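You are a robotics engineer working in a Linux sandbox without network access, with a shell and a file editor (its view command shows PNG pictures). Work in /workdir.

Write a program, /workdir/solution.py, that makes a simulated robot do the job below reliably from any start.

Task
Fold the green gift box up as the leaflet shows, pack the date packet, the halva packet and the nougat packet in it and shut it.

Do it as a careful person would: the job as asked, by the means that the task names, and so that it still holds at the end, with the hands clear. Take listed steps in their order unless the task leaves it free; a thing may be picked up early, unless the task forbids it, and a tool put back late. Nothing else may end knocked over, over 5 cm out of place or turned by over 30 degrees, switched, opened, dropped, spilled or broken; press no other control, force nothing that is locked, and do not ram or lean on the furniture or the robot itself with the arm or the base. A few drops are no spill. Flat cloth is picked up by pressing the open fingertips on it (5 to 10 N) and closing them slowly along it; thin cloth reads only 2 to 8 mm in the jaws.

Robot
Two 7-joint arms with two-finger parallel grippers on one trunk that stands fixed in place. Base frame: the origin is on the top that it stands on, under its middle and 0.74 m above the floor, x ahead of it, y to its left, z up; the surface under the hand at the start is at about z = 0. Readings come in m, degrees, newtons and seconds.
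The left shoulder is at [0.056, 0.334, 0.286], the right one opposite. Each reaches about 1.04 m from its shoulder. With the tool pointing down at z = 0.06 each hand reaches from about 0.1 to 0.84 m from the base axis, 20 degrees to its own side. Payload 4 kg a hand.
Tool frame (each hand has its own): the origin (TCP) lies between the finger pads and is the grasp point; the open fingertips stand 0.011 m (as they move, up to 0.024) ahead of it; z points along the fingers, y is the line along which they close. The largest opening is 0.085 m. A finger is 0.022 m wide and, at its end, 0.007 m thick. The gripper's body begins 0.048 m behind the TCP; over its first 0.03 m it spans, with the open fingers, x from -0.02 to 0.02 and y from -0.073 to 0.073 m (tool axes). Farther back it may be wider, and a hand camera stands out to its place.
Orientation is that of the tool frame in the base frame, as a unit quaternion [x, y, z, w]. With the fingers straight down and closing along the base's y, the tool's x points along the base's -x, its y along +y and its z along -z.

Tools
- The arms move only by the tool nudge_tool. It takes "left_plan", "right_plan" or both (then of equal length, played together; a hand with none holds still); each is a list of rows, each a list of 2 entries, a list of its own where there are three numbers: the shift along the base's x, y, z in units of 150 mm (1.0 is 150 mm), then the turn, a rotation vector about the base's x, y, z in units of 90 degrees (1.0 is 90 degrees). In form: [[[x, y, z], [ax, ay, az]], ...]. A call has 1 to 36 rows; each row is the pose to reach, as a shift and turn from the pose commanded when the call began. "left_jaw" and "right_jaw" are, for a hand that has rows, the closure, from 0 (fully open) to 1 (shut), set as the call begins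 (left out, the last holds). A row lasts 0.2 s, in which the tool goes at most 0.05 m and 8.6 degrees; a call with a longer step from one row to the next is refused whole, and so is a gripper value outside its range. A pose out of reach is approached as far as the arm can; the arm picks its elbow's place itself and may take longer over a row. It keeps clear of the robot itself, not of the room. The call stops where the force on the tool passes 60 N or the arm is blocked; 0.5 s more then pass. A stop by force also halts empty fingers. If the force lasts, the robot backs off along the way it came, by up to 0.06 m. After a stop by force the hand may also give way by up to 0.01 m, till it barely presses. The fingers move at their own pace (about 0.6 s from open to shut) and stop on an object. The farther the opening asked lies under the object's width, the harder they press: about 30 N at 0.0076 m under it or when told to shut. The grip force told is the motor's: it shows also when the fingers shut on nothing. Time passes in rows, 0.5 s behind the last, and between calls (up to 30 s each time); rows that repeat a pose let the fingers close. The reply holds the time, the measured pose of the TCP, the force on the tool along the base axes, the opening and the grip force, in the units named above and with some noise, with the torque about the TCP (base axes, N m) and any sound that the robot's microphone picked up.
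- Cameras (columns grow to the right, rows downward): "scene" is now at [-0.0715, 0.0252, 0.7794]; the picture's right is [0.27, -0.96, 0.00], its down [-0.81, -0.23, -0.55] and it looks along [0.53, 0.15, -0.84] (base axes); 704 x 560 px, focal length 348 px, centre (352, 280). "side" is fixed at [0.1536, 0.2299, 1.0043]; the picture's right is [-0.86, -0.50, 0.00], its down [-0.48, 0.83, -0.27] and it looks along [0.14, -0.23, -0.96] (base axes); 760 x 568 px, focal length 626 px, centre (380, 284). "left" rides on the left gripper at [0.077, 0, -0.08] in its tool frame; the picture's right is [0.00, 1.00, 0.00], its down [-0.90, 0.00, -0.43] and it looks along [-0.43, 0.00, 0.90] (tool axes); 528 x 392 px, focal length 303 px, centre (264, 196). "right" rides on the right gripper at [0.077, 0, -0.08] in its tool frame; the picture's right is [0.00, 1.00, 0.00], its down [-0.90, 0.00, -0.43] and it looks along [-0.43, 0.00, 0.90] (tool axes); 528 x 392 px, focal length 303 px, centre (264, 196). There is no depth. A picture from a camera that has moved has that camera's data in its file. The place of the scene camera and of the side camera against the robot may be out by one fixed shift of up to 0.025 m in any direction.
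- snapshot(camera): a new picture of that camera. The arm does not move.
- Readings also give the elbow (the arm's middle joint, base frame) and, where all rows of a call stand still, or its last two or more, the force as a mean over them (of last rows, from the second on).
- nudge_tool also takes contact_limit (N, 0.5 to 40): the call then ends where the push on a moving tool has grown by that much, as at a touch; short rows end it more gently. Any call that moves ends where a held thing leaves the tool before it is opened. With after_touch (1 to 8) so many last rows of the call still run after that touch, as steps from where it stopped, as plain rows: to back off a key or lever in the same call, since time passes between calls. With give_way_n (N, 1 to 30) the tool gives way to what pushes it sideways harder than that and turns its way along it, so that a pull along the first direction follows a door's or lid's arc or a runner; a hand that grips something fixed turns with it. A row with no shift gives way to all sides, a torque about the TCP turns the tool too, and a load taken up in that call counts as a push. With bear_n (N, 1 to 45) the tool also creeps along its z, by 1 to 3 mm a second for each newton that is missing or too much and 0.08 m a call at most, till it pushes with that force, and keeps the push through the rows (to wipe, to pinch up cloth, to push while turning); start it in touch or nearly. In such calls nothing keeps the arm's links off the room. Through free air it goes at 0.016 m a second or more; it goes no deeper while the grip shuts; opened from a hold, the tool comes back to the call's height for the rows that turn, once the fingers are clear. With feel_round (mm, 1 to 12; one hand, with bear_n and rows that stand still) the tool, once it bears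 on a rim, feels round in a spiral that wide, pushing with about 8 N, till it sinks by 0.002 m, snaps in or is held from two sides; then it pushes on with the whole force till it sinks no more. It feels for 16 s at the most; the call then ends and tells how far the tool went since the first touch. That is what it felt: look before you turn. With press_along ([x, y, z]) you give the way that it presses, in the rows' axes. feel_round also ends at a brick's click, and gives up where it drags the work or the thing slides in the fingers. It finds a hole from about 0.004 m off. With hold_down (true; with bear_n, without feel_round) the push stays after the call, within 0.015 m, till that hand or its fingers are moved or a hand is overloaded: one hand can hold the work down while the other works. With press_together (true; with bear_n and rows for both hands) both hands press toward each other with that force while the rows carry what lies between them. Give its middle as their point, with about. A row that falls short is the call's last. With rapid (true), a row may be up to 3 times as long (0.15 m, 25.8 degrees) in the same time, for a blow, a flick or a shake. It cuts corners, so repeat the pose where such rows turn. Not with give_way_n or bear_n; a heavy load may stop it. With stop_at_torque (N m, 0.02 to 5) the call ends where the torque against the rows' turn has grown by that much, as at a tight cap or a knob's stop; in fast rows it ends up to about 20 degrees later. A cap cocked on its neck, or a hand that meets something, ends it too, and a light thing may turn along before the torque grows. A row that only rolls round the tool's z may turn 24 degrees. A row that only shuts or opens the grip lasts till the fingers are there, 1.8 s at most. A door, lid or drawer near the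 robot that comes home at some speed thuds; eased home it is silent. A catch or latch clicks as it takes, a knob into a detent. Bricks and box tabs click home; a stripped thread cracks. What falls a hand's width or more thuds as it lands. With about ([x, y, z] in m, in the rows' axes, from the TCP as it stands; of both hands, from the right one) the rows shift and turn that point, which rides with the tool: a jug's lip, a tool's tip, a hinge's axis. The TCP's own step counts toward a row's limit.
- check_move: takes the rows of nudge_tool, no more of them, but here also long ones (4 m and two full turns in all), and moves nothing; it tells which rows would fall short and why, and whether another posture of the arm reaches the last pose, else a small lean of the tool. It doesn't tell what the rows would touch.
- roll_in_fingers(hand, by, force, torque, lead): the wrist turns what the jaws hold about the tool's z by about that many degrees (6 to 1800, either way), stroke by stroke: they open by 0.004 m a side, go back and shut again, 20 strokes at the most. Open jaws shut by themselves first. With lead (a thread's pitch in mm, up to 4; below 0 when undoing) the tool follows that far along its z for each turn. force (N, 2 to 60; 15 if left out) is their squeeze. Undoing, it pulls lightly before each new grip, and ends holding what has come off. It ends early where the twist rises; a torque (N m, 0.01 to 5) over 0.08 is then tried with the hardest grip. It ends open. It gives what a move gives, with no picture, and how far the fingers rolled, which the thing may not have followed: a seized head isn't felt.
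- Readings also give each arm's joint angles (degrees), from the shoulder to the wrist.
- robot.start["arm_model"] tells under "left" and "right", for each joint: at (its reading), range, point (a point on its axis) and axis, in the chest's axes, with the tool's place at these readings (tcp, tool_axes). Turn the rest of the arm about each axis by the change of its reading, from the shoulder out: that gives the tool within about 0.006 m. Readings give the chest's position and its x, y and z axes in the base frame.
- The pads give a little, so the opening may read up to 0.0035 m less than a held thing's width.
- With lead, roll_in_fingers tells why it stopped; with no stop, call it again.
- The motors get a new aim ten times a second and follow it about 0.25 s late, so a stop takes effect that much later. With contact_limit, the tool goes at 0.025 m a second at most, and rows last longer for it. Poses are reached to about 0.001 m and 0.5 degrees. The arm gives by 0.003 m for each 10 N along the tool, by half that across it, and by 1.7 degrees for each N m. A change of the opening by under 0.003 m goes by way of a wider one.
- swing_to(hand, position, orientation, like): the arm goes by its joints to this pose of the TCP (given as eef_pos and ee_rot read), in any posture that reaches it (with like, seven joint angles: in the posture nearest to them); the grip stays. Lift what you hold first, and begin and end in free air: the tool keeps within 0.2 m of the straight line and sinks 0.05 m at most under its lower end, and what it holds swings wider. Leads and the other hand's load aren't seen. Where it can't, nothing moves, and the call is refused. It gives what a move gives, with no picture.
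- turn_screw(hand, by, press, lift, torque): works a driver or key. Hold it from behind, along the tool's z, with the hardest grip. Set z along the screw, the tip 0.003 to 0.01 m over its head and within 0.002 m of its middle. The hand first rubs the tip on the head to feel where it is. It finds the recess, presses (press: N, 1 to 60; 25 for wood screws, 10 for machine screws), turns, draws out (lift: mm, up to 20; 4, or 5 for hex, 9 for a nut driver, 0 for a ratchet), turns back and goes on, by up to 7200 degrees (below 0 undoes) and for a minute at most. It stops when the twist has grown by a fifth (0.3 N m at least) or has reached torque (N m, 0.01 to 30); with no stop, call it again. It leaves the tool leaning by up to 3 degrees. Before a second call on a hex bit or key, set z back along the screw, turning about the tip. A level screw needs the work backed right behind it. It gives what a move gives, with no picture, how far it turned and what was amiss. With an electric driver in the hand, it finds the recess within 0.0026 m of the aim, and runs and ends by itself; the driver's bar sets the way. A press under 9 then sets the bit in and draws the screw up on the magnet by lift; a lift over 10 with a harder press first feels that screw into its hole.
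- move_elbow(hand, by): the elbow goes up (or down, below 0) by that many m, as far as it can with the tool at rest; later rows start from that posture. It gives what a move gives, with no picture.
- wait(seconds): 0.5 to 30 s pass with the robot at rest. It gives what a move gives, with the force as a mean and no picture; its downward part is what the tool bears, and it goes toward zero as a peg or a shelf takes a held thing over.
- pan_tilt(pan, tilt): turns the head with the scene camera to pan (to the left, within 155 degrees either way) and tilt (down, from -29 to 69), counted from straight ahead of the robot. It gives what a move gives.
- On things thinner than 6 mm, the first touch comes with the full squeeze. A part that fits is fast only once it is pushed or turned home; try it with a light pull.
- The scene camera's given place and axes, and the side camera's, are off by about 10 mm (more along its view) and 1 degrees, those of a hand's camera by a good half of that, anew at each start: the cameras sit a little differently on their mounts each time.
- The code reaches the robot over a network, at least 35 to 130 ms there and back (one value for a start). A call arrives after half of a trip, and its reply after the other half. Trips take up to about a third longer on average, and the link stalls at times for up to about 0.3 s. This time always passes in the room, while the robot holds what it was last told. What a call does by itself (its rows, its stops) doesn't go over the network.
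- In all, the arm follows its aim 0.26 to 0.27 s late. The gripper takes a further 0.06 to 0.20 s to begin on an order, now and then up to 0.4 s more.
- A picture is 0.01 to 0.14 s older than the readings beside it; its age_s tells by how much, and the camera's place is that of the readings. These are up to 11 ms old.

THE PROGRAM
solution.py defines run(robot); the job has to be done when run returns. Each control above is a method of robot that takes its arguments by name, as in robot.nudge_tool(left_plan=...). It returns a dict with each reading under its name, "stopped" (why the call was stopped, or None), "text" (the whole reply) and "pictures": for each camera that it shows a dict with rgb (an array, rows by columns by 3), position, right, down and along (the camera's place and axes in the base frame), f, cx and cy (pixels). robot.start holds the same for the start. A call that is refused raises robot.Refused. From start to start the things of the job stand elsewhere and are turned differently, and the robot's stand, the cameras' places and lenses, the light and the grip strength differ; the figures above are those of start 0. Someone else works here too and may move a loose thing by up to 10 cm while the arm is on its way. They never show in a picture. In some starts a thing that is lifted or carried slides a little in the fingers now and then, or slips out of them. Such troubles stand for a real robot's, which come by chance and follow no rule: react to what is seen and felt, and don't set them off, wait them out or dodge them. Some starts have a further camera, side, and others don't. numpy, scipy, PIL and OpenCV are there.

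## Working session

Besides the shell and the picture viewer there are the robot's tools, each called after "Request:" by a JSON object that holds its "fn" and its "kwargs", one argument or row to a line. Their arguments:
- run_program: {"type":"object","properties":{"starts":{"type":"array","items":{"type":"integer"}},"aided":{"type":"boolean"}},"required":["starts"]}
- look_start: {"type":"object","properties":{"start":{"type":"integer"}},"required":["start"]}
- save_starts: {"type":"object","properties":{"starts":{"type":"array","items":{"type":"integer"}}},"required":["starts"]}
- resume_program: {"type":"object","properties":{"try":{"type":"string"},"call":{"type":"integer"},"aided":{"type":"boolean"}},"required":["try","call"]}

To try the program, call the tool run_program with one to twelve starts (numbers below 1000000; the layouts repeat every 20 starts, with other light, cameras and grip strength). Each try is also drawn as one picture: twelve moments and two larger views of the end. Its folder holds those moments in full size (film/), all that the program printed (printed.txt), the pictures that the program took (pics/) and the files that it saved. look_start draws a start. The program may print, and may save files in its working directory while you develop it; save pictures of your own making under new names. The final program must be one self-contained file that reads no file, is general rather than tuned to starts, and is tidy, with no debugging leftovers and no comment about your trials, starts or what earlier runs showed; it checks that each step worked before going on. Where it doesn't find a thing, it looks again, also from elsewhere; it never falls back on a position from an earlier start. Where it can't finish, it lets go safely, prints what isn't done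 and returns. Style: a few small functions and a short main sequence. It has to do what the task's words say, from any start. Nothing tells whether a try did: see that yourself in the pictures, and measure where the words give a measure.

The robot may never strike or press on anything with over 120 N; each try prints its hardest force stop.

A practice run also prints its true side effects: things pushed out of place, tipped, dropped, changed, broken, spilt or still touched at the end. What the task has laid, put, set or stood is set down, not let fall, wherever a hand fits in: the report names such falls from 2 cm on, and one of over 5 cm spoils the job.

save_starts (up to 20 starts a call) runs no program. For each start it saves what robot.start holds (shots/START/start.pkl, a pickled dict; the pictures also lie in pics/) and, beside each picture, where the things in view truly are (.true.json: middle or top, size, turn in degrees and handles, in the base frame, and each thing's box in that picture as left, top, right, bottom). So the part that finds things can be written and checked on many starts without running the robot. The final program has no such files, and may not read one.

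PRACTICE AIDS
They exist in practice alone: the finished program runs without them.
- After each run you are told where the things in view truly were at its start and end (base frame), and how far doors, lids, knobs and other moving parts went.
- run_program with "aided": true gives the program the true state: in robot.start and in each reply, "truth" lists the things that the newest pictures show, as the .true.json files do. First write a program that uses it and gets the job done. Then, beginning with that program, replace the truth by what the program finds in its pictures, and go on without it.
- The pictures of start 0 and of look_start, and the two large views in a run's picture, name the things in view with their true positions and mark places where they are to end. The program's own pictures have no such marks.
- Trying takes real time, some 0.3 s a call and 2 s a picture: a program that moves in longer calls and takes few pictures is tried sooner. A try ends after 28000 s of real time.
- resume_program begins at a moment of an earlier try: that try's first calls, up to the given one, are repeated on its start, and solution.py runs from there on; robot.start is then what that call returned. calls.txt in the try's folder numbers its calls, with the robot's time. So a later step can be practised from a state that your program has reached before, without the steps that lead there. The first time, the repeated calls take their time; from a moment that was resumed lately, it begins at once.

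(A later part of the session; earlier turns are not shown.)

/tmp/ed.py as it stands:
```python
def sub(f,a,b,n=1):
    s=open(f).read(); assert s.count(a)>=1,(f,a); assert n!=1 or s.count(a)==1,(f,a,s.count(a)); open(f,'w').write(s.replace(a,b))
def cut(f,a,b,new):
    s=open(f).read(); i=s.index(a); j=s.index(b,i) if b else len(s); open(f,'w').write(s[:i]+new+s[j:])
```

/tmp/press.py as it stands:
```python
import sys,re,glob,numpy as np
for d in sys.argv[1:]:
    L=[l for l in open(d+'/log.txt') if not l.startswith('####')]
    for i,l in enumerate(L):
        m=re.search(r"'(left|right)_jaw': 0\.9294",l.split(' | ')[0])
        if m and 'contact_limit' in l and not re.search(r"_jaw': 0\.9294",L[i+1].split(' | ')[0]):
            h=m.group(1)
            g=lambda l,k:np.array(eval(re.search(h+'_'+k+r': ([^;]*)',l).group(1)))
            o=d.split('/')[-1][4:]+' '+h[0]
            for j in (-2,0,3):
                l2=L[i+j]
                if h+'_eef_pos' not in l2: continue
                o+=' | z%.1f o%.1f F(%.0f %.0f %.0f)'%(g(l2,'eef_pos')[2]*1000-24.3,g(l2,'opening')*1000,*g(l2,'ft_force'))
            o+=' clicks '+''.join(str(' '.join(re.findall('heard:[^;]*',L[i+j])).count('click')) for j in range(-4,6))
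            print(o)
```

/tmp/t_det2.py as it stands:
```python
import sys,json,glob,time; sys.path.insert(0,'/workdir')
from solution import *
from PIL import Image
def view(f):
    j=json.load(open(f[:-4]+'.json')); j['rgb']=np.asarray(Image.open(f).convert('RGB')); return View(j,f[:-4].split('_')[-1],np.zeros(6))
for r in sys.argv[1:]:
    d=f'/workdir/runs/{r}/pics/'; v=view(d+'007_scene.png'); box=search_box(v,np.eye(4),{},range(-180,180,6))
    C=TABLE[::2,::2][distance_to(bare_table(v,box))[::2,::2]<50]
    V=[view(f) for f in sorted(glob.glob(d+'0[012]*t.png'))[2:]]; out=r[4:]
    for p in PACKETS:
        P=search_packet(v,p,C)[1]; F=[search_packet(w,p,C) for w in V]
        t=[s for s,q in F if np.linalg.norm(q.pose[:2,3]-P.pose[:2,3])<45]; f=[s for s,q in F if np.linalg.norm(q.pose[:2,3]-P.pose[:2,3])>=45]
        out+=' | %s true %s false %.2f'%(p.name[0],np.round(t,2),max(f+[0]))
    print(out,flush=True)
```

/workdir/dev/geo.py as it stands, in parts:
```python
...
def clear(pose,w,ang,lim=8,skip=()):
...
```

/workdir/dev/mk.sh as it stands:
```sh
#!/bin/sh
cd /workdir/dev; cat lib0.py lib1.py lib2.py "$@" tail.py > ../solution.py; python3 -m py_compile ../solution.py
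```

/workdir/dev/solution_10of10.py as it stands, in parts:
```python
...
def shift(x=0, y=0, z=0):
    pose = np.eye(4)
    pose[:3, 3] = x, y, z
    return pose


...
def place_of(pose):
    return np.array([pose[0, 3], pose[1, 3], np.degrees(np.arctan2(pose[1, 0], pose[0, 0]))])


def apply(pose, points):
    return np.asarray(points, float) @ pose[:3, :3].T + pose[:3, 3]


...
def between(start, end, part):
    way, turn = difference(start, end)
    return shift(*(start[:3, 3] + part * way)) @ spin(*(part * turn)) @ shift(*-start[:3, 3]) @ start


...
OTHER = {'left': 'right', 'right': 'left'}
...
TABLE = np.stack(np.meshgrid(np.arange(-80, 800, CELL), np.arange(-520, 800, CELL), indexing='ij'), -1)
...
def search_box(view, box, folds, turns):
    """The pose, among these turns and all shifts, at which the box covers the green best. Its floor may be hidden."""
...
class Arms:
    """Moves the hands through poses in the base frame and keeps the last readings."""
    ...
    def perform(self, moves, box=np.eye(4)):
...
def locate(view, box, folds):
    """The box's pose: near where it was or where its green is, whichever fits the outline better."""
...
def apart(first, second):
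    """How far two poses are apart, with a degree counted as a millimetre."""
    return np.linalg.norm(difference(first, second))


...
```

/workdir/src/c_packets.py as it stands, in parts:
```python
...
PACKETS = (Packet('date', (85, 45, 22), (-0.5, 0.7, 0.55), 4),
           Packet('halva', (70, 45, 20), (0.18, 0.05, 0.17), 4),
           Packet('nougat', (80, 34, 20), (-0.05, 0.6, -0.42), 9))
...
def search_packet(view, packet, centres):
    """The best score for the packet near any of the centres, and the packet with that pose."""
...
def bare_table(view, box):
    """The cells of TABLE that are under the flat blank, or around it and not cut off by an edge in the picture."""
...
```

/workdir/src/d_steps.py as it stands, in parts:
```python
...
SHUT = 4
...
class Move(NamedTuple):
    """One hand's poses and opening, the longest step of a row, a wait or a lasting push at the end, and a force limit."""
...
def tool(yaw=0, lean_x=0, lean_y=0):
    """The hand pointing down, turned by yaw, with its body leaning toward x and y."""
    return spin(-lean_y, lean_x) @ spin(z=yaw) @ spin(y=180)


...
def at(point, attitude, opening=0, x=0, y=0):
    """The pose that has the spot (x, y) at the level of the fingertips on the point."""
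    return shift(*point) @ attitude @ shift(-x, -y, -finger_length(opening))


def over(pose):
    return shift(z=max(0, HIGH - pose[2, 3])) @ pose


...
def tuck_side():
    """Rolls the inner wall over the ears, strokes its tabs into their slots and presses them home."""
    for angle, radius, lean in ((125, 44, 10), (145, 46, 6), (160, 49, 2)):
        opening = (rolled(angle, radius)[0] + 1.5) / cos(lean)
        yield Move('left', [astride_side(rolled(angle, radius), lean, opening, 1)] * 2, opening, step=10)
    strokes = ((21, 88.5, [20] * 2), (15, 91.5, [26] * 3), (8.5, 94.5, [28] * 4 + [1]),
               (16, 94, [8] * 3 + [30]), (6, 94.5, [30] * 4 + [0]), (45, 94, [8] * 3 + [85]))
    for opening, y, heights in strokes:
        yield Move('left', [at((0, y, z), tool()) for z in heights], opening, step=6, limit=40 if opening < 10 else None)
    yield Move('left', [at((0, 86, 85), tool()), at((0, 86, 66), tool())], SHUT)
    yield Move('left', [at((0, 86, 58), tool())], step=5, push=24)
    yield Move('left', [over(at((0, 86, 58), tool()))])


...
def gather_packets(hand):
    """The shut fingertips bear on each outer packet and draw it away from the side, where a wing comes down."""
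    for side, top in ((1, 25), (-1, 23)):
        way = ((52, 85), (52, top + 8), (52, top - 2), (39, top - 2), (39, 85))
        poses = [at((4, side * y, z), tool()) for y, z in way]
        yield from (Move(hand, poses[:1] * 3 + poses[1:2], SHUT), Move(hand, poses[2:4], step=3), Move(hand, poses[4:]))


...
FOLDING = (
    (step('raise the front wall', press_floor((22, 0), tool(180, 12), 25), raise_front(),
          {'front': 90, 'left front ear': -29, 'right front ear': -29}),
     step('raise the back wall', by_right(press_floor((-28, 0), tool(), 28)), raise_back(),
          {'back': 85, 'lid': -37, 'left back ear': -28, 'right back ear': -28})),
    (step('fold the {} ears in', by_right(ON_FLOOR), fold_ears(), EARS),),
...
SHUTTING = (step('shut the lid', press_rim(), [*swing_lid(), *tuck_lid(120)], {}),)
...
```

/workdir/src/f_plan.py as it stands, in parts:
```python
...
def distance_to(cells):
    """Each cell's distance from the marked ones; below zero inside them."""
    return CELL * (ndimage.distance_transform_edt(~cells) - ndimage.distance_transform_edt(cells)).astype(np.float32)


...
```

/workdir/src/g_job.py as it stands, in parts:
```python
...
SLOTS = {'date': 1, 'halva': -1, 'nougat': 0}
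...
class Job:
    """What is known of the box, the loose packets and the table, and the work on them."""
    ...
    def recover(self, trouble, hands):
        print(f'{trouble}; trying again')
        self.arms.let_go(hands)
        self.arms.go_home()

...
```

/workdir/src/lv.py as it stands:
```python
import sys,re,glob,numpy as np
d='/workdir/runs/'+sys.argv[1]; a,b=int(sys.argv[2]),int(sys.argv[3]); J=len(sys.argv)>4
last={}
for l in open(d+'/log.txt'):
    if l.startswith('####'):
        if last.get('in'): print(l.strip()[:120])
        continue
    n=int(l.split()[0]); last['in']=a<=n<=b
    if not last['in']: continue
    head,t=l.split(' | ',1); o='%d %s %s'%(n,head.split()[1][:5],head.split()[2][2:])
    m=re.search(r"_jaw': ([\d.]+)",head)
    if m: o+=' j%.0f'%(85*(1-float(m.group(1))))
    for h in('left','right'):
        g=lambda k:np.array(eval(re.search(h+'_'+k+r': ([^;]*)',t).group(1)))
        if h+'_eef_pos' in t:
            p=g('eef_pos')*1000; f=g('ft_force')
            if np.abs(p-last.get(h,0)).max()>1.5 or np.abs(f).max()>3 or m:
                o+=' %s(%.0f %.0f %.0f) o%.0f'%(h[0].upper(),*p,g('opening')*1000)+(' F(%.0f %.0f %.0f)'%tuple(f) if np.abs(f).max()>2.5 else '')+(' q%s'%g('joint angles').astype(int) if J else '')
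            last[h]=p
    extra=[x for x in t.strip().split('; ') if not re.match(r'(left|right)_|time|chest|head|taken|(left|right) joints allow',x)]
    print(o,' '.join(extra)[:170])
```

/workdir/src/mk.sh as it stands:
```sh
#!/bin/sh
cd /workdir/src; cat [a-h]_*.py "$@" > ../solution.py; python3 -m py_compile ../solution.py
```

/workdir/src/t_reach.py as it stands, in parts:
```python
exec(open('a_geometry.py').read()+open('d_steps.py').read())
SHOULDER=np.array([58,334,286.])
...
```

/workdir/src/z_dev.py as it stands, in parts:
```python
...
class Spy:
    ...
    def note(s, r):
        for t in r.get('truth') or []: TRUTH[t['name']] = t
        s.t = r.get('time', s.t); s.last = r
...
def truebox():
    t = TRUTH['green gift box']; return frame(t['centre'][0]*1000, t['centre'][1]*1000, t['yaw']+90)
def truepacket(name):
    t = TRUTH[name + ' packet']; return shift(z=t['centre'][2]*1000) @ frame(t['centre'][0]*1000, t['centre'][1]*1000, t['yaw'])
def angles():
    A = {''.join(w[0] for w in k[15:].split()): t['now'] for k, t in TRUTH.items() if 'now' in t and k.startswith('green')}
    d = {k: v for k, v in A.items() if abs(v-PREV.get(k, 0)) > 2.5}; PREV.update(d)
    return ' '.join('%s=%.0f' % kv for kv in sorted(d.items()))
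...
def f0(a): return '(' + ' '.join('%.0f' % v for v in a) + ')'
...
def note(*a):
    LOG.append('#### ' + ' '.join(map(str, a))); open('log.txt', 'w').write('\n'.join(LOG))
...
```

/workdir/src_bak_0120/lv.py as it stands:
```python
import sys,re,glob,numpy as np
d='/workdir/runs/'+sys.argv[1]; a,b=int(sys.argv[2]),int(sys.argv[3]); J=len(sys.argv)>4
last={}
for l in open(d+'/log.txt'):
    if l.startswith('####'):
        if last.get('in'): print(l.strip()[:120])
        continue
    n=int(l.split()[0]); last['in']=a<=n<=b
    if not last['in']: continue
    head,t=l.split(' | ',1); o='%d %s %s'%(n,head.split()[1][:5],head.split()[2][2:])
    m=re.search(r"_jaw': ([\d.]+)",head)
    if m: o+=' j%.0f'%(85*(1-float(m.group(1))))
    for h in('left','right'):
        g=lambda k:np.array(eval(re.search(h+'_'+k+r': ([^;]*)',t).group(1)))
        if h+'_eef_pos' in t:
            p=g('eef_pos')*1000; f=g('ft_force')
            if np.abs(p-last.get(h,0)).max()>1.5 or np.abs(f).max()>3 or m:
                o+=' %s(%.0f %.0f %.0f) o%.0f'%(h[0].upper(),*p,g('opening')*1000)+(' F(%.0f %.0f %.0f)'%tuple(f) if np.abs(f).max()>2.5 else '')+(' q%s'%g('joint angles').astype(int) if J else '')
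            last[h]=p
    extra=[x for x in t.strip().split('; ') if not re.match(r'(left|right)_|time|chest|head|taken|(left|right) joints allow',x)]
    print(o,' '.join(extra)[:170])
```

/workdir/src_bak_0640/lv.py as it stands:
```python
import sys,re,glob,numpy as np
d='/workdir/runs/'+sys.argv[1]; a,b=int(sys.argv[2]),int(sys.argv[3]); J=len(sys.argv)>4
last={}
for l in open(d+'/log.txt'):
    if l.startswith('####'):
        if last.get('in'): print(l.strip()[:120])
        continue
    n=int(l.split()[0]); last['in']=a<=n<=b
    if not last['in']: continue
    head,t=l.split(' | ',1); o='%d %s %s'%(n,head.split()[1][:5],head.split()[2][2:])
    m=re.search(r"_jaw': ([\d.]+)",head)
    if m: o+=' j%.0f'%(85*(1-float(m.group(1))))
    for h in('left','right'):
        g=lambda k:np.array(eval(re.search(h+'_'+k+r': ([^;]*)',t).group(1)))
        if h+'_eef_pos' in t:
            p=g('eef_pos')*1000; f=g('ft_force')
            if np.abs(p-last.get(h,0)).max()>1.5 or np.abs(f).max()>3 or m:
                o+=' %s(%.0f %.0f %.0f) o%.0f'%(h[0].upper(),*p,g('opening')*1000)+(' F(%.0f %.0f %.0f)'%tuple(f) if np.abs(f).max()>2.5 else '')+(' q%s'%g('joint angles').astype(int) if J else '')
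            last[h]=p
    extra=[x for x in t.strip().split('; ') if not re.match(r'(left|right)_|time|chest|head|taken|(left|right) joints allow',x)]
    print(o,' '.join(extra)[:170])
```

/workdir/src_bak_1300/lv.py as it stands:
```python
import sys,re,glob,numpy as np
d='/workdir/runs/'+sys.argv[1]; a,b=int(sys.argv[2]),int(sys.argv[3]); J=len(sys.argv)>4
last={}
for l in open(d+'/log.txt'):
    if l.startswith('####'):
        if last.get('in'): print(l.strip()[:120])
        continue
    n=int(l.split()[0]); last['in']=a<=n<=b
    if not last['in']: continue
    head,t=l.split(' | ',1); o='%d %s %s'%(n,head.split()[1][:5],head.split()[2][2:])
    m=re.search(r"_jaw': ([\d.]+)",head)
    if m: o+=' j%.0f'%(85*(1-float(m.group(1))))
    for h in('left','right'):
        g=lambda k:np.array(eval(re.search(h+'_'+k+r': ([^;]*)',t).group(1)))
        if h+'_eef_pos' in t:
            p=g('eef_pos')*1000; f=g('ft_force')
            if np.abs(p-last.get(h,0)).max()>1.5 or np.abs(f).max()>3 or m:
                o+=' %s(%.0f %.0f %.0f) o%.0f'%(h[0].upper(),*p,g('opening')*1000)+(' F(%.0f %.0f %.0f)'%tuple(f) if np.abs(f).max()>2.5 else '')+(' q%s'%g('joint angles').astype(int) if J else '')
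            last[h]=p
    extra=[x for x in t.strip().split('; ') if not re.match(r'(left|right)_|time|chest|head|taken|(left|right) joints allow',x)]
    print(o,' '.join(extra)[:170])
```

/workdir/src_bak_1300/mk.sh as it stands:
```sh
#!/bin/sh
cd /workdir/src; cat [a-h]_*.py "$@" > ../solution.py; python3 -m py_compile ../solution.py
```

```bash
cd /workdir/src; python3 - <<'E'
import sys; sys.argv=['x']
exec(open('/tmp/t_det2.py').read())
d='/workdir/runs/077_start112/pics/'; v=view(d+'007_scene.png'); box=search_box(v,np.eye(4),{},range(-180,180,6))
C=TABLE[::2,::2][distance_to(bare_table(v,box))[::2,::2]<50]
for f in sorted(glob.glob(d+'0[0123]*.png'))[4:]:
    s,q=search_packet(view(f),PACKETS[0],C); print(f[-14:],round(s,2),np.round(place_of(q.pose)))
E
cat > x6.py <<'E'


# drop test: lets each packet go at some moment near or over the box
import random
DROPS = {}
_carry, _go, _check = Job.carry, Arms.go, Job.check_box
ARMED = []
def carry(job, choices, goals_for):
    name = choices[0][2].name
    if 'flap' in job.folds and DROPS.get(name, 0) < 1:
        DROPS[name] = DROPS.get(name, 0) + 1; ARMED[:] = [job, choices[0][2], random.choice((0, 0, 15, 30, 50, 70))]
    try: return _carry(job, choices, goals_for)
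    finally: ARMED.clear()
def go(arms, paths, step=45, opening=None, **o):
    if ARMED and step == 25:
        job, packet, far = ARMED; (hand, (pose,)), = paths.items(); side = SLOTS[packet.name]
        goal = apply(job.box, (4, 26 * side if side else -3, 0))
        for part in np.linspace(0, 1, 41):
            p = between(arms.aims[hand], pose, part)
            if np.linalg.norm(p[:2, 3] - goal[:2]) < far + 1:
                ARMED.clear(); _go(arms, {hand: [p]}, 25); _go(arms, {hand: [p] * 3}, opening=packet.size[1] + 15); _go(arms, {hand: [p] * 3}, opening=packet.size[1] - 9)
                job.eyes.view(hand); t = np.linalg.inv(truebox()) @ truepacket(packet.name)
                print('  %d dropped %s %d before -> %s z%.0f' % (arms.robot.n, packet.name, far, f0(place_of(t)), t[2, 3])); break
    return _go(arms, paths, step, opening, **o)
def check_box(job):
    note('check', '%.1f' % apart(locate(job.eyes.view(), job.box, job.shape), job.box)); _check(job)
Job.carry, Arms.go, Job.check_box = carry, go, check_box
E
./mk.sh z_dev.py x6.py
```

```text
/007_scene.png 0.82 [564. 324. 147.]
s/009_left.png 0.51 [ 278. -181.   -2.]
s/012_left.png 0.83 [532. 290. 145.]
s/014_left.png 0.81 [530. 288. 146.]
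/022_right.png 0.88 [523. 291. 145.]
/024_right.png 0.52 [ 232. -308.   89.]
/027_right.png 0.65 [538. 288. 145.]
/033_scene.png 0.83 [564. 324. 147.]
/034_scene.png 0.83 [564. 324. 147.]
/035_scene.png 0.83 [564. 324. 147.]
/039_right.png 0.42 [ 696. -344.  131.]
```

Request:
{"fn": "run_program", "kwargs": {
  "starts": [111,112,106],
  "aided": true
}}

```text
start 111: the program ran to its end; ended at 1311 s after 644 calls; force stops 0; side effects: gb dates was dropped, not set down; gb halva was dropped, not set down; gb nougat was dropped, not set down; date packet was let fall 7 cm into its place; halva packet was let fall 8 cm into its place; nougat packet was let fall 7 cm into its place; picture: runs/079_start111/film.png
truly, at the start (base frame, m): green gift box middle [0.312, 0.048, 0.002], turned -87.0 degrees; date packet middle [0.45, 0.331, 0.011], turned -91.0 degrees; green gift box inside top [0.316, 0.048, 0.003], turned -87.0 degrees; halva packet middle [0.443, -0.114, 0.01], turned 66.0 degrees; nougat packet middle [0.071, -0.116, 0.01], turned 41.0 degrees; green gift box right back ear middle [0.405, -0.068, 0.002], turned to 0.0 degrees (shut 90.0, open 0.0); green gift box right lid wing middle [0.493, -0.051, 0.002], turned to 0.0 degrees (shut 90.0, open 0.0); brass thumb nut middle [0.495, -0.205, 0.007], turned 0.0 degrees; green gift box right outer wall middle [0.318, -0.079, 0.002], turned to -0.0 degrees (shut 90.0, open 0.0); green gift box right wall top middle [0.32, -0.112, 0.002], turned to 0.0 degrees (shut 90.0, open 0.0); green gift box lid middle [0.486, 0.057, 0.002], turned to -0.0 degrees (shut 90.0, open 0.0); green gift box back wall middle [0.4, 0.053, 0.002], turned to -0.0 degrees (shut 90.0, open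 0.0); green gift box right inner wall middle [0.322, -0.143, 0.002], turned to 0.0 degrees (shut 90.0, open 0.0); tea glass middle [0.42, -0.28, 0.038], turned 0.0 degrees; wooden handle bar middle [0.335, -0.2, 0.007], turned 0.0 degrees; tea glass middle [0.5, -0.285, 0.038], turned 0.0 degrees
truly, at the end (base frame, m): green gift box middle [0.291, 0.107, 0.002], turned -109.0 degrees; date packet middle [0.316, 0.159, 0.014], turned -18.0 degrees; green gift box inside top [0.295, 0.106, 0.003], turned -109.0 degrees; halva packet middle [0.279, 0.06, 0.013], turned 160.0 degrees; nougat packet middle [0.301, 0.125, 0.023], turned -18.0 degrees; tea glass middle [0.42, -0.28, 0.038], turned 0.0 degrees; wooden handle bar middle [0.335, -0.2, 0.007], turned 0.0 degrees; tea glass middle [0.422, -0.36, 0.038], turned 0.0 degrees; tea glass middle [0.5, -0.285, 0.038], turned 0.0 degrees; wooden tea carrier middle [0.29, -0.405, 0.065], turned -90.0 degrees; brass thumb nut middle [0.495, -0.205, 0.007], turned 0.0 degrees; tea glass middle [0.502, -0.365, 0.038], turned 0.0 degrees; tea glass middle [0.42, -0.44, 0.038], turned 0.0 degrees; green gift box right wall top middle [0.261, 0.017, 0.06], turned to 90.7 degrees (shut 90.0, open 0.0); green gift box right back ear middle [0.294, 0.006, 0.031], turned to 89.5 degrees (shut 90.0, open 0.0); tea glass middle [0.5, -0.445, 0.038], turned 0.0 degrees
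truly, parts that move: green gift box right back ear turns from 90 (shut) to 0 (open) degrees: 0 at the start, -52.7 to 158 on the way, 89.5 at the end; green gift box right lid wing turns from 90 (shut) to 0 (open) degrees: 0 at the start, -0.4 to 160.5 on the way, 95.2 at the end; green gift box right outer wall turns from 90 (shut) to 0 (open) degrees: -0 at the start, -0 to 90.4 on the way, 89.5 at the end; green gift box right wall top turns from 90 (shut) to 0 (open) degrees: 0 at the start, 0 to 98.7 on the way, 90.7 at the end; green gift box lid turns from 90 (shut) to 0 (open) degrees: -0 at the start, -73.9 to 97 on the way, 97 at the end; green gift box back wall turns from 90 (shut) to 0 (open) degrees: -0 at the start, -0 to 153.1 on the way, 84.8 at the end; green gift box right inner wall turns from 90 (shut) to 0 (open) degrees: 0 at the start, 0 to 101.1 on the way, 88.6 at the end; green gift box left back ear turns from 90 (shut) to 0 (open) degrees: 0 at the start, -52.7 to 159.9 on the way, 89.5 at the end
the halva packet is not in the fingers; trying again
  147 aside date (170 100 -90)
277 t665 left side: (304 104 -19) e(-1.2 -2.6 0.7) liw=86 low=90 lwt=94 (2 7 12) c4 
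352 t823 flap: (305 110 -20) e(-2.1 -2.7 0.8) tf=53 (5 12 13) c4 
  366 dropped date 30 before -> (-4 15 -14) z14
the date packet is not in the fingers; trying again
  420 dropped halva 50 before -> (8 -27 166) z13
the halva packet is not in the fingers; trying again
  474 dropped nougat 15 before -> (3 20 0) z22
the nougat packet is not in the fingers; trying again
  492 search nougat (298 126 161)
the nougat packet is not where it was; trying again
the nougat packet is not in the fingers; trying again
the nougat packet is not in the fingers; trying again
the nougat packet is not in the fingers; trying again
the nougat packet is not in the fingers; trying again
the nougat packet is not in the fingers; trying again
the nougat packet is not in the fingers; trying again
620 t1264 pack nougat: (293 109 -20) e(-1.5 -3.2 0.6)  () c4 d(6 57 1) h(4 -48 179) n(4 20 1)
644 t1310 shut: (291 109 -19) e(0.9 -1.3 -0.3) l=97 tf=82 (2 5 12 31 37 40 33 45) c4 
The box is folded, packed and shut.

start 112: the program ran to its end; ended at 1902 s after 1000 calls; force stops 1, the hardest at 64 N; side effects: gb dates was dropped, not set down; gb halva was dropped, not set down; gb nougat was dropped, not set down; date packet was let fall 7 cm into its place; halva packet was let fall 8 cm into its place; nougat packet was let fall 7 cm into its place; picture: runs/079_start112/film.png
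truly, at the start (base frame, m): green gift box middle [0.315, 0.125, 0.002], turned -89.0 degrees; date packet middle [0.535, 0.292, 0.011], turned -35.0 degrees; green gift box inside top [0.319, 0.125, 0.003], turned -89.0 degrees; halva packet middle [0.517, -0.131, 0.01], turned -180.0 degrees; nougat packet middle [0.112, -0.018, 0.01], turned 16.0 degrees; green gift box right back ear middle [0.404, 0.005, 0.002], turned to 0.0 degrees (shut 90.0, open 0.0); green gift box right lid wing middle [0.492, 0.019, 0.002], turned to 0.0 degrees (shut 90.0, open 0.0); brass thumb nut middle [0.495, -0.205, 0.007], turned 0.0 degrees; green gift box right inner wall middle [0.318, -0.066, 0.002], turned to 0.0 degrees (shut 90.0, open 0.0); green gift box right wall top middle [0.317, -0.035, 0.002], turned to 0.0 degrees (shut 90.0, open 0.0); green gift box left lid wing middle [0.489, 0.236, 0.002], turned to 0.0 degrees (shut 90.0, open 0.0); tea glass middle [0.42, -0.28, 0.038], turned 0.0 degrees; wooden handle bar middle [0.335, -0.2, 0.007], turned 0.0 degrees; tea glass middle [0.5, -0.285, 0.038], turned 0.0 degrees; green gift box left back ear middle [0.4, 0.247, 0.002], turned to 0.0 degrees (shut 90.0, open 0.0); green gift box right outer wall middle [0.317, -0.002, 0.002], turned to -0.0 degrees (shut 90.0, open 0.0)
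truly, at the end (base frame, m): green gift box middle [0.36, 0.104, 0.002], turned -110.0 degrees; date packet middle [0.392, 0.153, 0.026], turned 168.0 degrees; green gift box inside top [0.364, 0.103, 0.003], turned -110.0 degrees; halva packet middle [0.343, 0.053, 0.013], turned 159.0 degrees; nougat packet middle [0.367, 0.101, 0.013], turned 160.0 degrees; tea glass middle [0.42, -0.28, 0.038], turned 0.0 degrees; wooden handle bar middle [0.335, -0.2, 0.007], turned 0.0 degrees; tea glass middle [0.422, -0.36, 0.038], turned 0.0 degrees; tea glass middle [0.5, -0.285, 0.038], turned 0.0 degrees; wooden tea carrier middle [0.29, -0.405, 0.065], turned -90.0 degrees; brass thumb nut middle [0.495, -0.205, 0.007], turned 0.0 degrees; tea glass middle [0.502, -0.365, 0.038], turned 0.0 degrees; tea glass middle [0.42, -0.44, 0.038], turned 0.0 degrees; green gift box right wall top middle [0.328, 0.015, 0.06], turned to 86.7 degrees (shut 90.0, open 0.0); green gift box right back ear middle [0.362, 0.003, 0.031], turned to 89.5 degrees (shut 90.0, open 0.0); tea glass middle [0.5, -0.445, 0.038], turned 0.0 degrees
truly, parts that move: green gift box right back ear turns from 90 (shut) to 0 (open) degrees: 0 at the start, -38.8 to 155.8 on the way, 89.5 at the end; green gift box right lid wing turns from 90 (shut) to 0 (open) degrees: 0 at the start, -0.3 to 154.1 on the way, 89 at the end; green gift box right inner wall turns from 90 (shut) to 0 (open) degrees: 0 at the start, 0 to 98.9 on the way, 92.6 at the end; green gift box right wall top turns from 90 (shut) to 0 (open) degrees: 0 at the start, 0 to 90.1 on the way, 86.7 at the end; green gift box left lid wing turns from 90 (shut) to 0 (open) degrees: 0 at the start, -0.3 to 158.3 on the way, 92.8 at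 the end; green gift box left back ear turns from 90 (shut) to 0 (open) degrees: 0 at the start, -38.8 to 155.5 on the way, 89.5 at the end; green gift box right outer wall turns from 90 (shut) to 0 (open) degrees: -0 at the start, -0 to 90.5 on the way, 89.5 at the end; green gift box left inner wall turns from 90 (shut) to 0 (open) degrees: 0 at the start, 0 to 99.3 on the way, 88.9 at the end
the halva packet is not in the fingers; trying again
  48 aside nougat (110 -40 150)
264 t622 left side: (377 97 -10) e(-1.1 -1.6 1.0) bw=85 liw=86 low=90 lwt=93 (0 7 12) c4 
357 t814 flap: (359 106 -19) e(-0.5 -1.4 0.1) tf=51 (3 4 5) c4 
  372 dropped date 50 before -> (14 56 -171) z26
the date packet is not in the fingers; trying again
  390 search date (397 165 168)
the date packet is not where it was; trying again
  456 search date (394 165 168)
the date packet is not where it was; trying again
  522 search date (395 165 167)
the date packet is not where it was; trying again
  588 search date (394 166 168)
the date packet is not where it was; trying again
  654 search date (394 166 167)
the date packet is not where it was; trying again
  720 search date (396 164 169)
the date packet is not where it was; trying again
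  786 search date (394 166 167)
the date packet is not where it was; trying again
  861 dropped halva 50 before -> (7 -30 165) z13
the halva packet is not in the fingers; trying again
  915 dropped nougat 30 before -> (6 -1 178) z13
the nougat packet is not in the fingers; trying again
the nougat packet is not in the fingers; trying again
stopped in row 5 (left hand): the force on the tool passed its limit at 64 N (the readings are from after the stop); the commanded pose is now the measured one; trying again
976 t1857 pack nougat: (361 106 -20) e(-0.9 -1.7 0.1)  () c4 d(14 56 -172) h(2 -55 179) n(8 -1 180)
1000 t1902 shut: (359 105 -19) e(1.5 -0.6 -0.6) l=97 tf=81 (1 4 11 30 37 39 32 42) c4 
The box is folded, packed and shut.

start 106: the program ran to its end; ended at 1219 s after 573 calls; force stops 0; side effects: gb dates was dropped, not set down; gb halva was dropped, not set down; gb nougat was dropped, not set down; date packet was let fall 9 cm into its place; halva packet was let fall 8 cm into its place; nougat packet was let fall 7 cm into its place; picture: runs/079_start106/film.png
truly, at the start (base frame, m): green gift box middle [0.326, 0.113, 0.002], turned -88.0 degrees; date packet middle [0.452, 0.323, 0.011], turned 161.0 degrees; green gift box inside top [0.33, 0.113, 0.003], turned -88.0 degrees; halva packet middle [0.545, -0.107, 0.01], turned 88.0 degrees; nougat packet middle [0.109, 0.021, 0.01], turned -61.0 degrees; green gift box right wall top middle [0.331, -0.047, 0.002], turned to 0.0 degrees (shut 90.0, open 0.0); green gift box right outer wall middle [0.33, -0.014, 0.002], turned to -0.0 degrees (shut 90.0, open 0.0); green gift box right back ear middle [0.417, -0.005, 0.002], turned to 0.0 degrees (shut 90.0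, open 0.0); green gift box right inner wall middle [0.332, -0.078, 0.002], turned to 0.0 degrees (shut 90.0, open 0.0); green gift box left lid wing middle [0.499, 0.227, 0.002], turned to 0.0 degrees (shut 90.0, open 0.0); green gift box left back ear middle [0.409, 0.237, 0.002], turned to 0.0 degrees (shut 90.0, open 0.0); green gift box left inner wall middle [0.32, 0.305, 0.002], turned to 0.0 degrees (shut 90.0, open 0.0); green gift box right front ear middle [0.243, -0.011, 0.002], turned to -0.0 degrees (shut 90.0, open 0.0); green gift box right lid wing middle [0.505, 0.01, 0.002], turned to 0.0 degrees (shut 90.0, open 0.0); green gift box left wall top middle [0.321, 0.273, 0.002], turned to 0.0 degrees (shut 90.0, open 0.0); green gift box back wall middle [0.414, 0.116, 0.002], turned to -0.0 degrees (shut 90.0, open 0.0)
truly, at the end (base frame, m): green gift box middle [0.332, 0.066, 0.002], turned -102.0 degrees; date packet middle [0.347, 0.117, 0.014], turned 168.0 degrees; green gift box inside top [0.336, 0.065, 0.003], turned -102.0 degrees; nougat packet middle [0.337, 0.06, 0.013], turned -13.0 degrees; tea glass middle [0.42, -0.28, 0.038], turned 0.0 degrees; wooden handle bar middle [0.335, -0.2, 0.007], turned 0.0 degrees; tea glass middle [0.422, -0.36, 0.038], turned 0.0 degrees; tea glass middle [0.5, -0.285, 0.038], turned 0.0 degrees; wooden tea carrier middle [0.29, -0.405, 0.065], turned -90.0 degrees; green gift box right wall top middle [0.312, -0.027, 0.06], turned to 90.4 degrees (shut 90.0, open 0.0); brass thumb nut middle [0.495, -0.205, 0.007], turned 0.0 degrees; tea glass middle [0.502, -0.365, 0.038], turned 0.0 degrees; tea glass middle [0.42, -0.44, 0.038], turned 0.0 degrees; green gift box right back ear middle [0.346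, -0.035, 0.031], turned to 89.5 degrees (shut 90.0, open 0.0); green gift box right outer wall middle [0.311, -0.03, 0.031], turned to 89.5 degrees (shut 90.0, open 0.0); green gift box right lid wing middle [0.319, -0.02, 0.036], turned to 91.8 degrees (shut 90.0, open 0.0)
truly, parts that move: green gift box right wall top turns from 90 (shut) to 0 (open) degrees: 0 at the start, 0 to 98.5 on the way, 90.4 at the end; green gift box right outer wall turns from 90 (shut) to 0 (open) degrees: -0 at the start, -0 to 90.4 on the way, 89.5 at the end; green gift box right back ear turns from 90 (shut) to 0 (open) degrees: 0 at the start, -50.9 to 156.7 on the way, 89.5 at the end; green gift box right inner wall turns from 90 (shut) to 0 (open) degrees: 0 at the start, 0 to 97.9 on the way, 88.9 at the end; green gift box left lid wing turns from 90 (shut) to 0 (open) degrees: 0 at the start, -1.1 to 156.7 on the way, 92.7 at the end; green gift box left back ear turns from 90 (shut) to 0 (open) degrees: 0 at the start, -50.9 to 169.6 on the way, 89.5 at the end; green gift box left inner wall turns from 90 (shut) to 0 (open) degrees: 0 at the start, 0 to 97.4 on the way, 88 at the end; green gift box right front ear turns from 90 (shut) to 0 (open) degrees: -0 at the start, -46.8 to 152.2 on the way, 89.5 at the end
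  27 search nougat (110 20 119)
  38 aside nougat (90 180 -150)
310 t775 left side: (332 63 -10) e(-2.5 1.1 0.9) fw=90 lbe=90 liw=86 low=90 lwt=93 (1 8 13) c4 
385 t934 flap: (333 66 -13) e(-2.2 -0.3 1.1) l=-34 tf=53 (2 7 7) c4 
  400 dropped date 0 before -> (7 25 176) z14
the date packet is not in the fingers; trying again
  453 dropped halva 0 before -> (7 -26 173) z13
the halva packet is not in the fingers; trying again
  506 dropped nougat 15 before -> (-5 2 2) z13
the nougat packet is not in the fingers; trying again
548 t1172 pack nougat: (333 66 -13) e(-2.4 -0.3 1.3)  () c4 d(5 53 179) h(2 -52 179) n(7 -5 -1)
573 t1219 shut: (331 67 -12) e(1.4 -0.4 -0.1) l=96 tf=82 (2 5 11 30 36 39 31 40) c4 
The box is folded, packed and shut.
```

```bash
cd /workdir/src; for r in 111 112; do python3 lv.py 079_start$r 34 50 | cut -c1-150; done; grep -h "#### check" ../runs/079*/log.txt | cut -c12- | tr '\n' ' '; cd ..; python3 - <<'E'
from PIL import Image
import glob
o=Image.new('RGB',(1500,760))
for i,r in enumerate((111,112)):
    fs=[f for f in sorted(glob.glob(f'runs/079_start{r}/pics/0[345]*.png'))][2:5]; print(fs)
    for k,f in enumerate(fs):
        im=Image.open(f)
        if 'scene' in f: im=im.crop((370,160,570,312))
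        o.paste(im.resize((500,380),Image.LANCZOS),(500*k,380*i))
o.save('v/b.png')
E
```

```text
34 nudge 70.5 L(350 520 250) o85 R(443 -115 37) o67 stopped in row 4 (right hand): the force on the tool changed by as much as was asked the commanded
35 nudge 72.1 j51 L(350 520 250) o85 R(444 -118 62) o51 
36 nudge 74.0 R(442 -116 41) o51 stopped in row 4 (right hand): the force on the tool changed by as much as was asked the commanded pose now lies on t
37 nudge 75.9 j36 L(350 520 250) o85 R(443 -116 43) o36 F(-1 1 6) 
38 nudge 77.3 j85 L(349 520 270) o85 R(443 -116 43) o36 F(-1 0 6) 
39 nudge 78.5 j85 L(349 520 249) o85 R(443 -116 43) o36 F(-1 -0 5) 
40 nudge 80.8 j51 L(349 520 249) o85 R(442 -115 60) o51 
41 nudge 84.4 j81 L(349 520 249) o85 R(442 -114 242) o82 
42 nudge 85.3 
43 nudge 86.9 L(351 520 250) o85 R(330 -246 247) o82 
44 swing 87.9 
45 swing 89.9 R(330 -250 250) o82 
#### recovered
46 snaps None 
47 nudge 101.6 j0 L(427 174 24) o0 F(0 2 3) R(330 -250 250) o82 
48 nudge 105.3 j0 L(427 173 24) o0 F(0 2 4) R(439 -65 24) o0 
49 nudge 108.5 L(392 216 24) o0 F(0 -3 5) R(392 -20 24) o0 F(2 -4 6) 
50 nudge 110.8 L(355 305 246) o0 R(392 -20 24) o0 F(2 -2 7) 
34 nudge 76.6 j36 L(350 520 250) o85 R(537 -133 26) o45 
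#### grip halva right
35 nudge 78.0 R(537 -130 118) o45 
36 nudge 78.8 
37 nudge 81.8 R(512 -145 116) o45 
38 nudge 84.6 R(494 -123 116) o36 heard: thud stopped in row 12 (right hand): the held thing left the tool the commanded pose is now the measured one
39 nudge 85.6 R(490 -121 116) o36 
40 nudge 87.2 j85 L(350 520 269) o85 R(490 -121 116) o36 
41 nudge 88.5 j85 L(350 521 249) o85 R(490 -121 116) o36 
42 nudge 90.1 j51 L(350 521 249) o85 R(491 -123 136) o51 
43 nudge 92.7 j81 L(350 521 249) o85 R(491 -122 246) o82 
44 nudge 93.5 
45 nudge 95.3 L(350 520 251) o85 R(330 -252 250) o82 
46 swing 96.2 
47 swing 97.5 
#### recovered
48 snaps None 
49 check None every row is in reach
50 nudge 109.0 j56 L(350 520 250) o85 R(132 -12 154) o56 
0.2 0.2 0.3 0.5 0.5 0.6 0.4 0.2 3.3 1.7 0.5 0.3 0.2 1.0 0.9 0.2 0.3 0.2 0.1 0.2 0.2 0.5 0.5 3.4 2.1 1.1 2.0 2.0 2.1 1.6 1.6 0.5 0.2 0.2 0.2 0.1 0.2 3.1 4.8 3.9 2.0 0.8 0.7 0.9 0.8 0.4 ['runs/079_start111/pics/035_scene.png', 'runs/079_start111/pics/040_right.png', 'runs/079_start111/pics/058_scene.png']
['runs/079_start112/pics/035_scene.png', 'runs/079_start112/pics/039_right.png']
```

View /workdir/v/b.png

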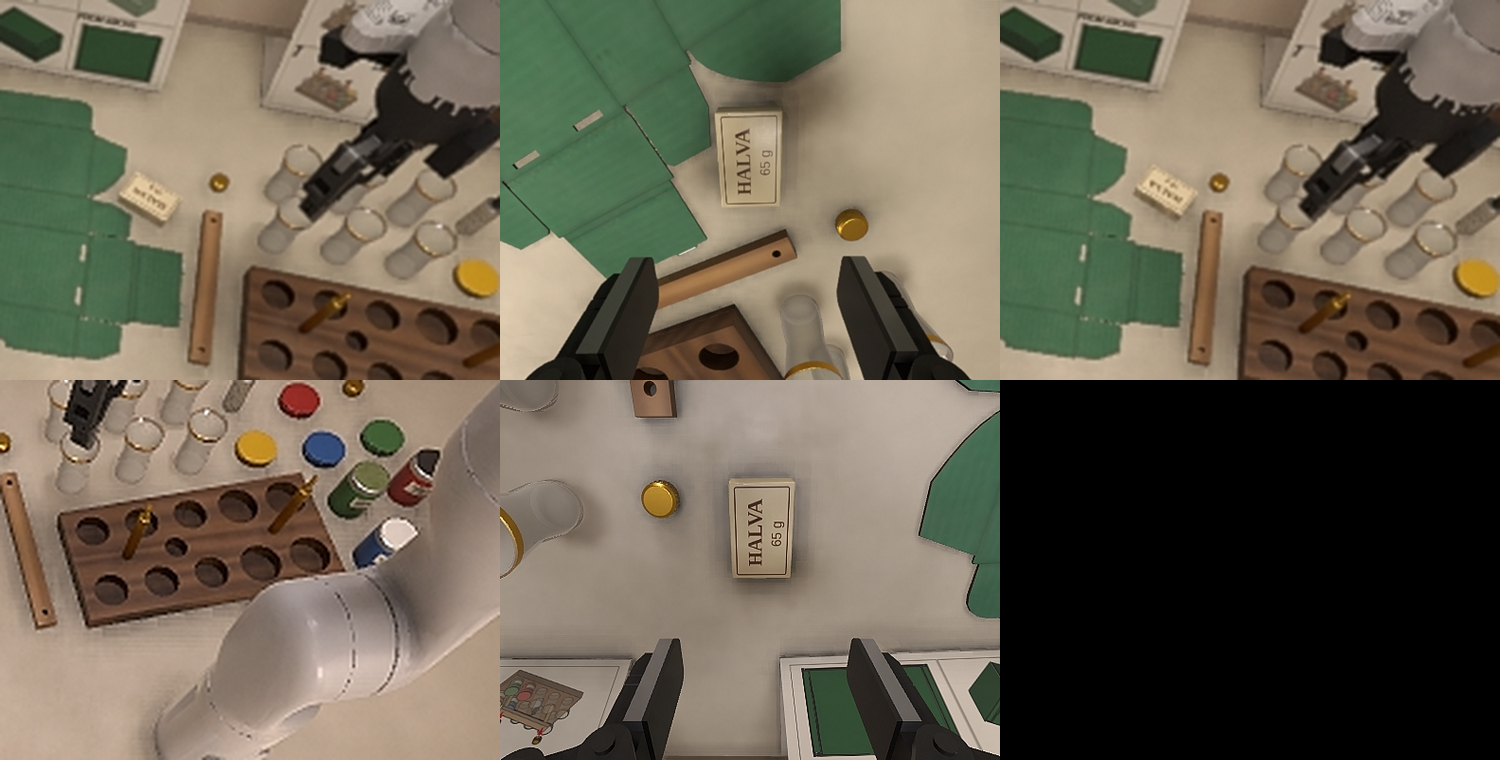

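```bash
cd /workdir/src; sed -i 's/for j in (-2,0,3)/for j in (0,3,4)/' /tmp/press.py; python3 /tmp/press.py ../runs/079*; grep -h "####.* side" ../runs/079*/log.txt | cut -c1-150
```

```text
start106 r | z3.6 o8.8 F(0 -2 11) | z60.2 o3.1 F(1 -0 7) | z59.0 o3.6 F(-2 -3 24) clicks 0200000000
start106 l | z6.9 o9.1 F(0 1 16) | z60.5 o3.6 F(1 0 6) | z58.8 o3.3 F(-4 0 24) clicks 0200000000
start111 r | z29.0 o9.7 F(1 -2 -0) | z60.8 o3.2 F(-0 0 2) | z54.5 o3.2 F(-2 -2 23) clicks 0020000000
start111 l | z20.1 o9.6 F(1 2 0) | z59.0 o3.3 F(-0 -0 4) | z54.2 o2.6 F(-6 -2 27) clicks 0200000000
start112 r | z7.7 o9.0 F(-0 -4 12) | z61.1 o4.1 F(-1 -1 5) | z58.8 o4.2 F(-5 -3 23) clicks 0200000000
start112 l | z6.7 o9.5 F(1 3 15) | z60.6 o4.1 F(-2 1 6) | z58.4 o3.7 F(-3 1 23) clicks 0020000000
#### 269 t689 right side: (297 95 -0) e(0.1 4.5 0.3) rfe=90 riw=86 row=90 rwt=93 (2 7 14) c2 
#### 310 t775 left side: (332 63 -10) e(-2.5 1.1 0.9) fw=90 lbe=90 liw=86 low=90 lwt=93 (1 8 13) c4 
#### 235 t577 right side: (300 140 0) e(-1.3 0.0 -0.2) riw=86 row=90 rwt=94 (1 8 15) c2 
#### 277 t665 left side: (304 104 -19) e(-1.2 -2.6 0.7) liw=86 low=90 lwt=94 (2 7 12) c4 
#### 223 t539 right side: (360 103 -9) e(-0.7 -1.3 0.2) riw=90 row=90 rwt=89 (0 6 13) c2 
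#### 264 t622 left side: (377 97 -10) e(-1.1 -1.6 1.0) bw=85 liw=86 low=90 lwt=93 (0 7 12) c4 
```

```bash
cd /workdir/src; cat > /tmp/e3.py <<'E'
import sys; sys.path.insert(0,'/tmp')
from ed import *
sub('d_steps.py','''    yield Move('left', [at((0, 86, 85), tool()), at((0, 86, 66), tool())], SHUT)
    yield Move('left', [at((0, 86, 58), tool())], step=5, push=24)
    yield Move('left', [over(at((0, 86, 58), tool()))])
''','''    on_top = at((0, 86.5, 58), tool())
    yield Move('left', [shift(z=27) @ on_top, shift(z=8) @ on_top], SHUT)
    yield Move('left', [on_top], step=5, push=24)
    yield Move('left', [over(on_top)])
''')
sub('d_steps.py',"Move(hand, poses[:1] * 3 + poses[1:2], SHUT), Move","Move(hand, poses[:1] * 3 + poses[1:2], SHUT, 15), Move")
E
python3 /tmp/e3.py
cat > x7.py <<'E'


# abort test: cuts the first attempt of some steps short
import random
CUTS = {}
_attempt = Job.attempt
def attempt(job, hold, work):
    for s, choices in ((FOLDING[0][1], (3, 6, 7)), (FOLDING[2][1], (5, 8)), (SHUTTING[0], (2, 2.3, 2.5))):
        if len(work) == len(s.work) and np.allclose(work[0].path[0], s.work[0].path[0]) and s.name not in CUTS:
            n = CUTS[s.name] = random.choice(choices); print('  %d cut %s at %s' % (job.arms.robot.n, s.name, n))
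            part = work[:int(n)] + ([work[2]._replace(path=work[2].path[:round(10 * (n - 2))])] if n % 1 else [])
            job.arms.perform(hold + part, job.box); job.recover('cut', (work[0].hand, OTHER[work[0].hand]))
            job.eyes.view(); print('  ', angles()); return False
    return _attempt(job, hold, work)
Job.attempt = attempt
E
./mk.sh z_dev.py x7.py
```

```text
(no output)
```

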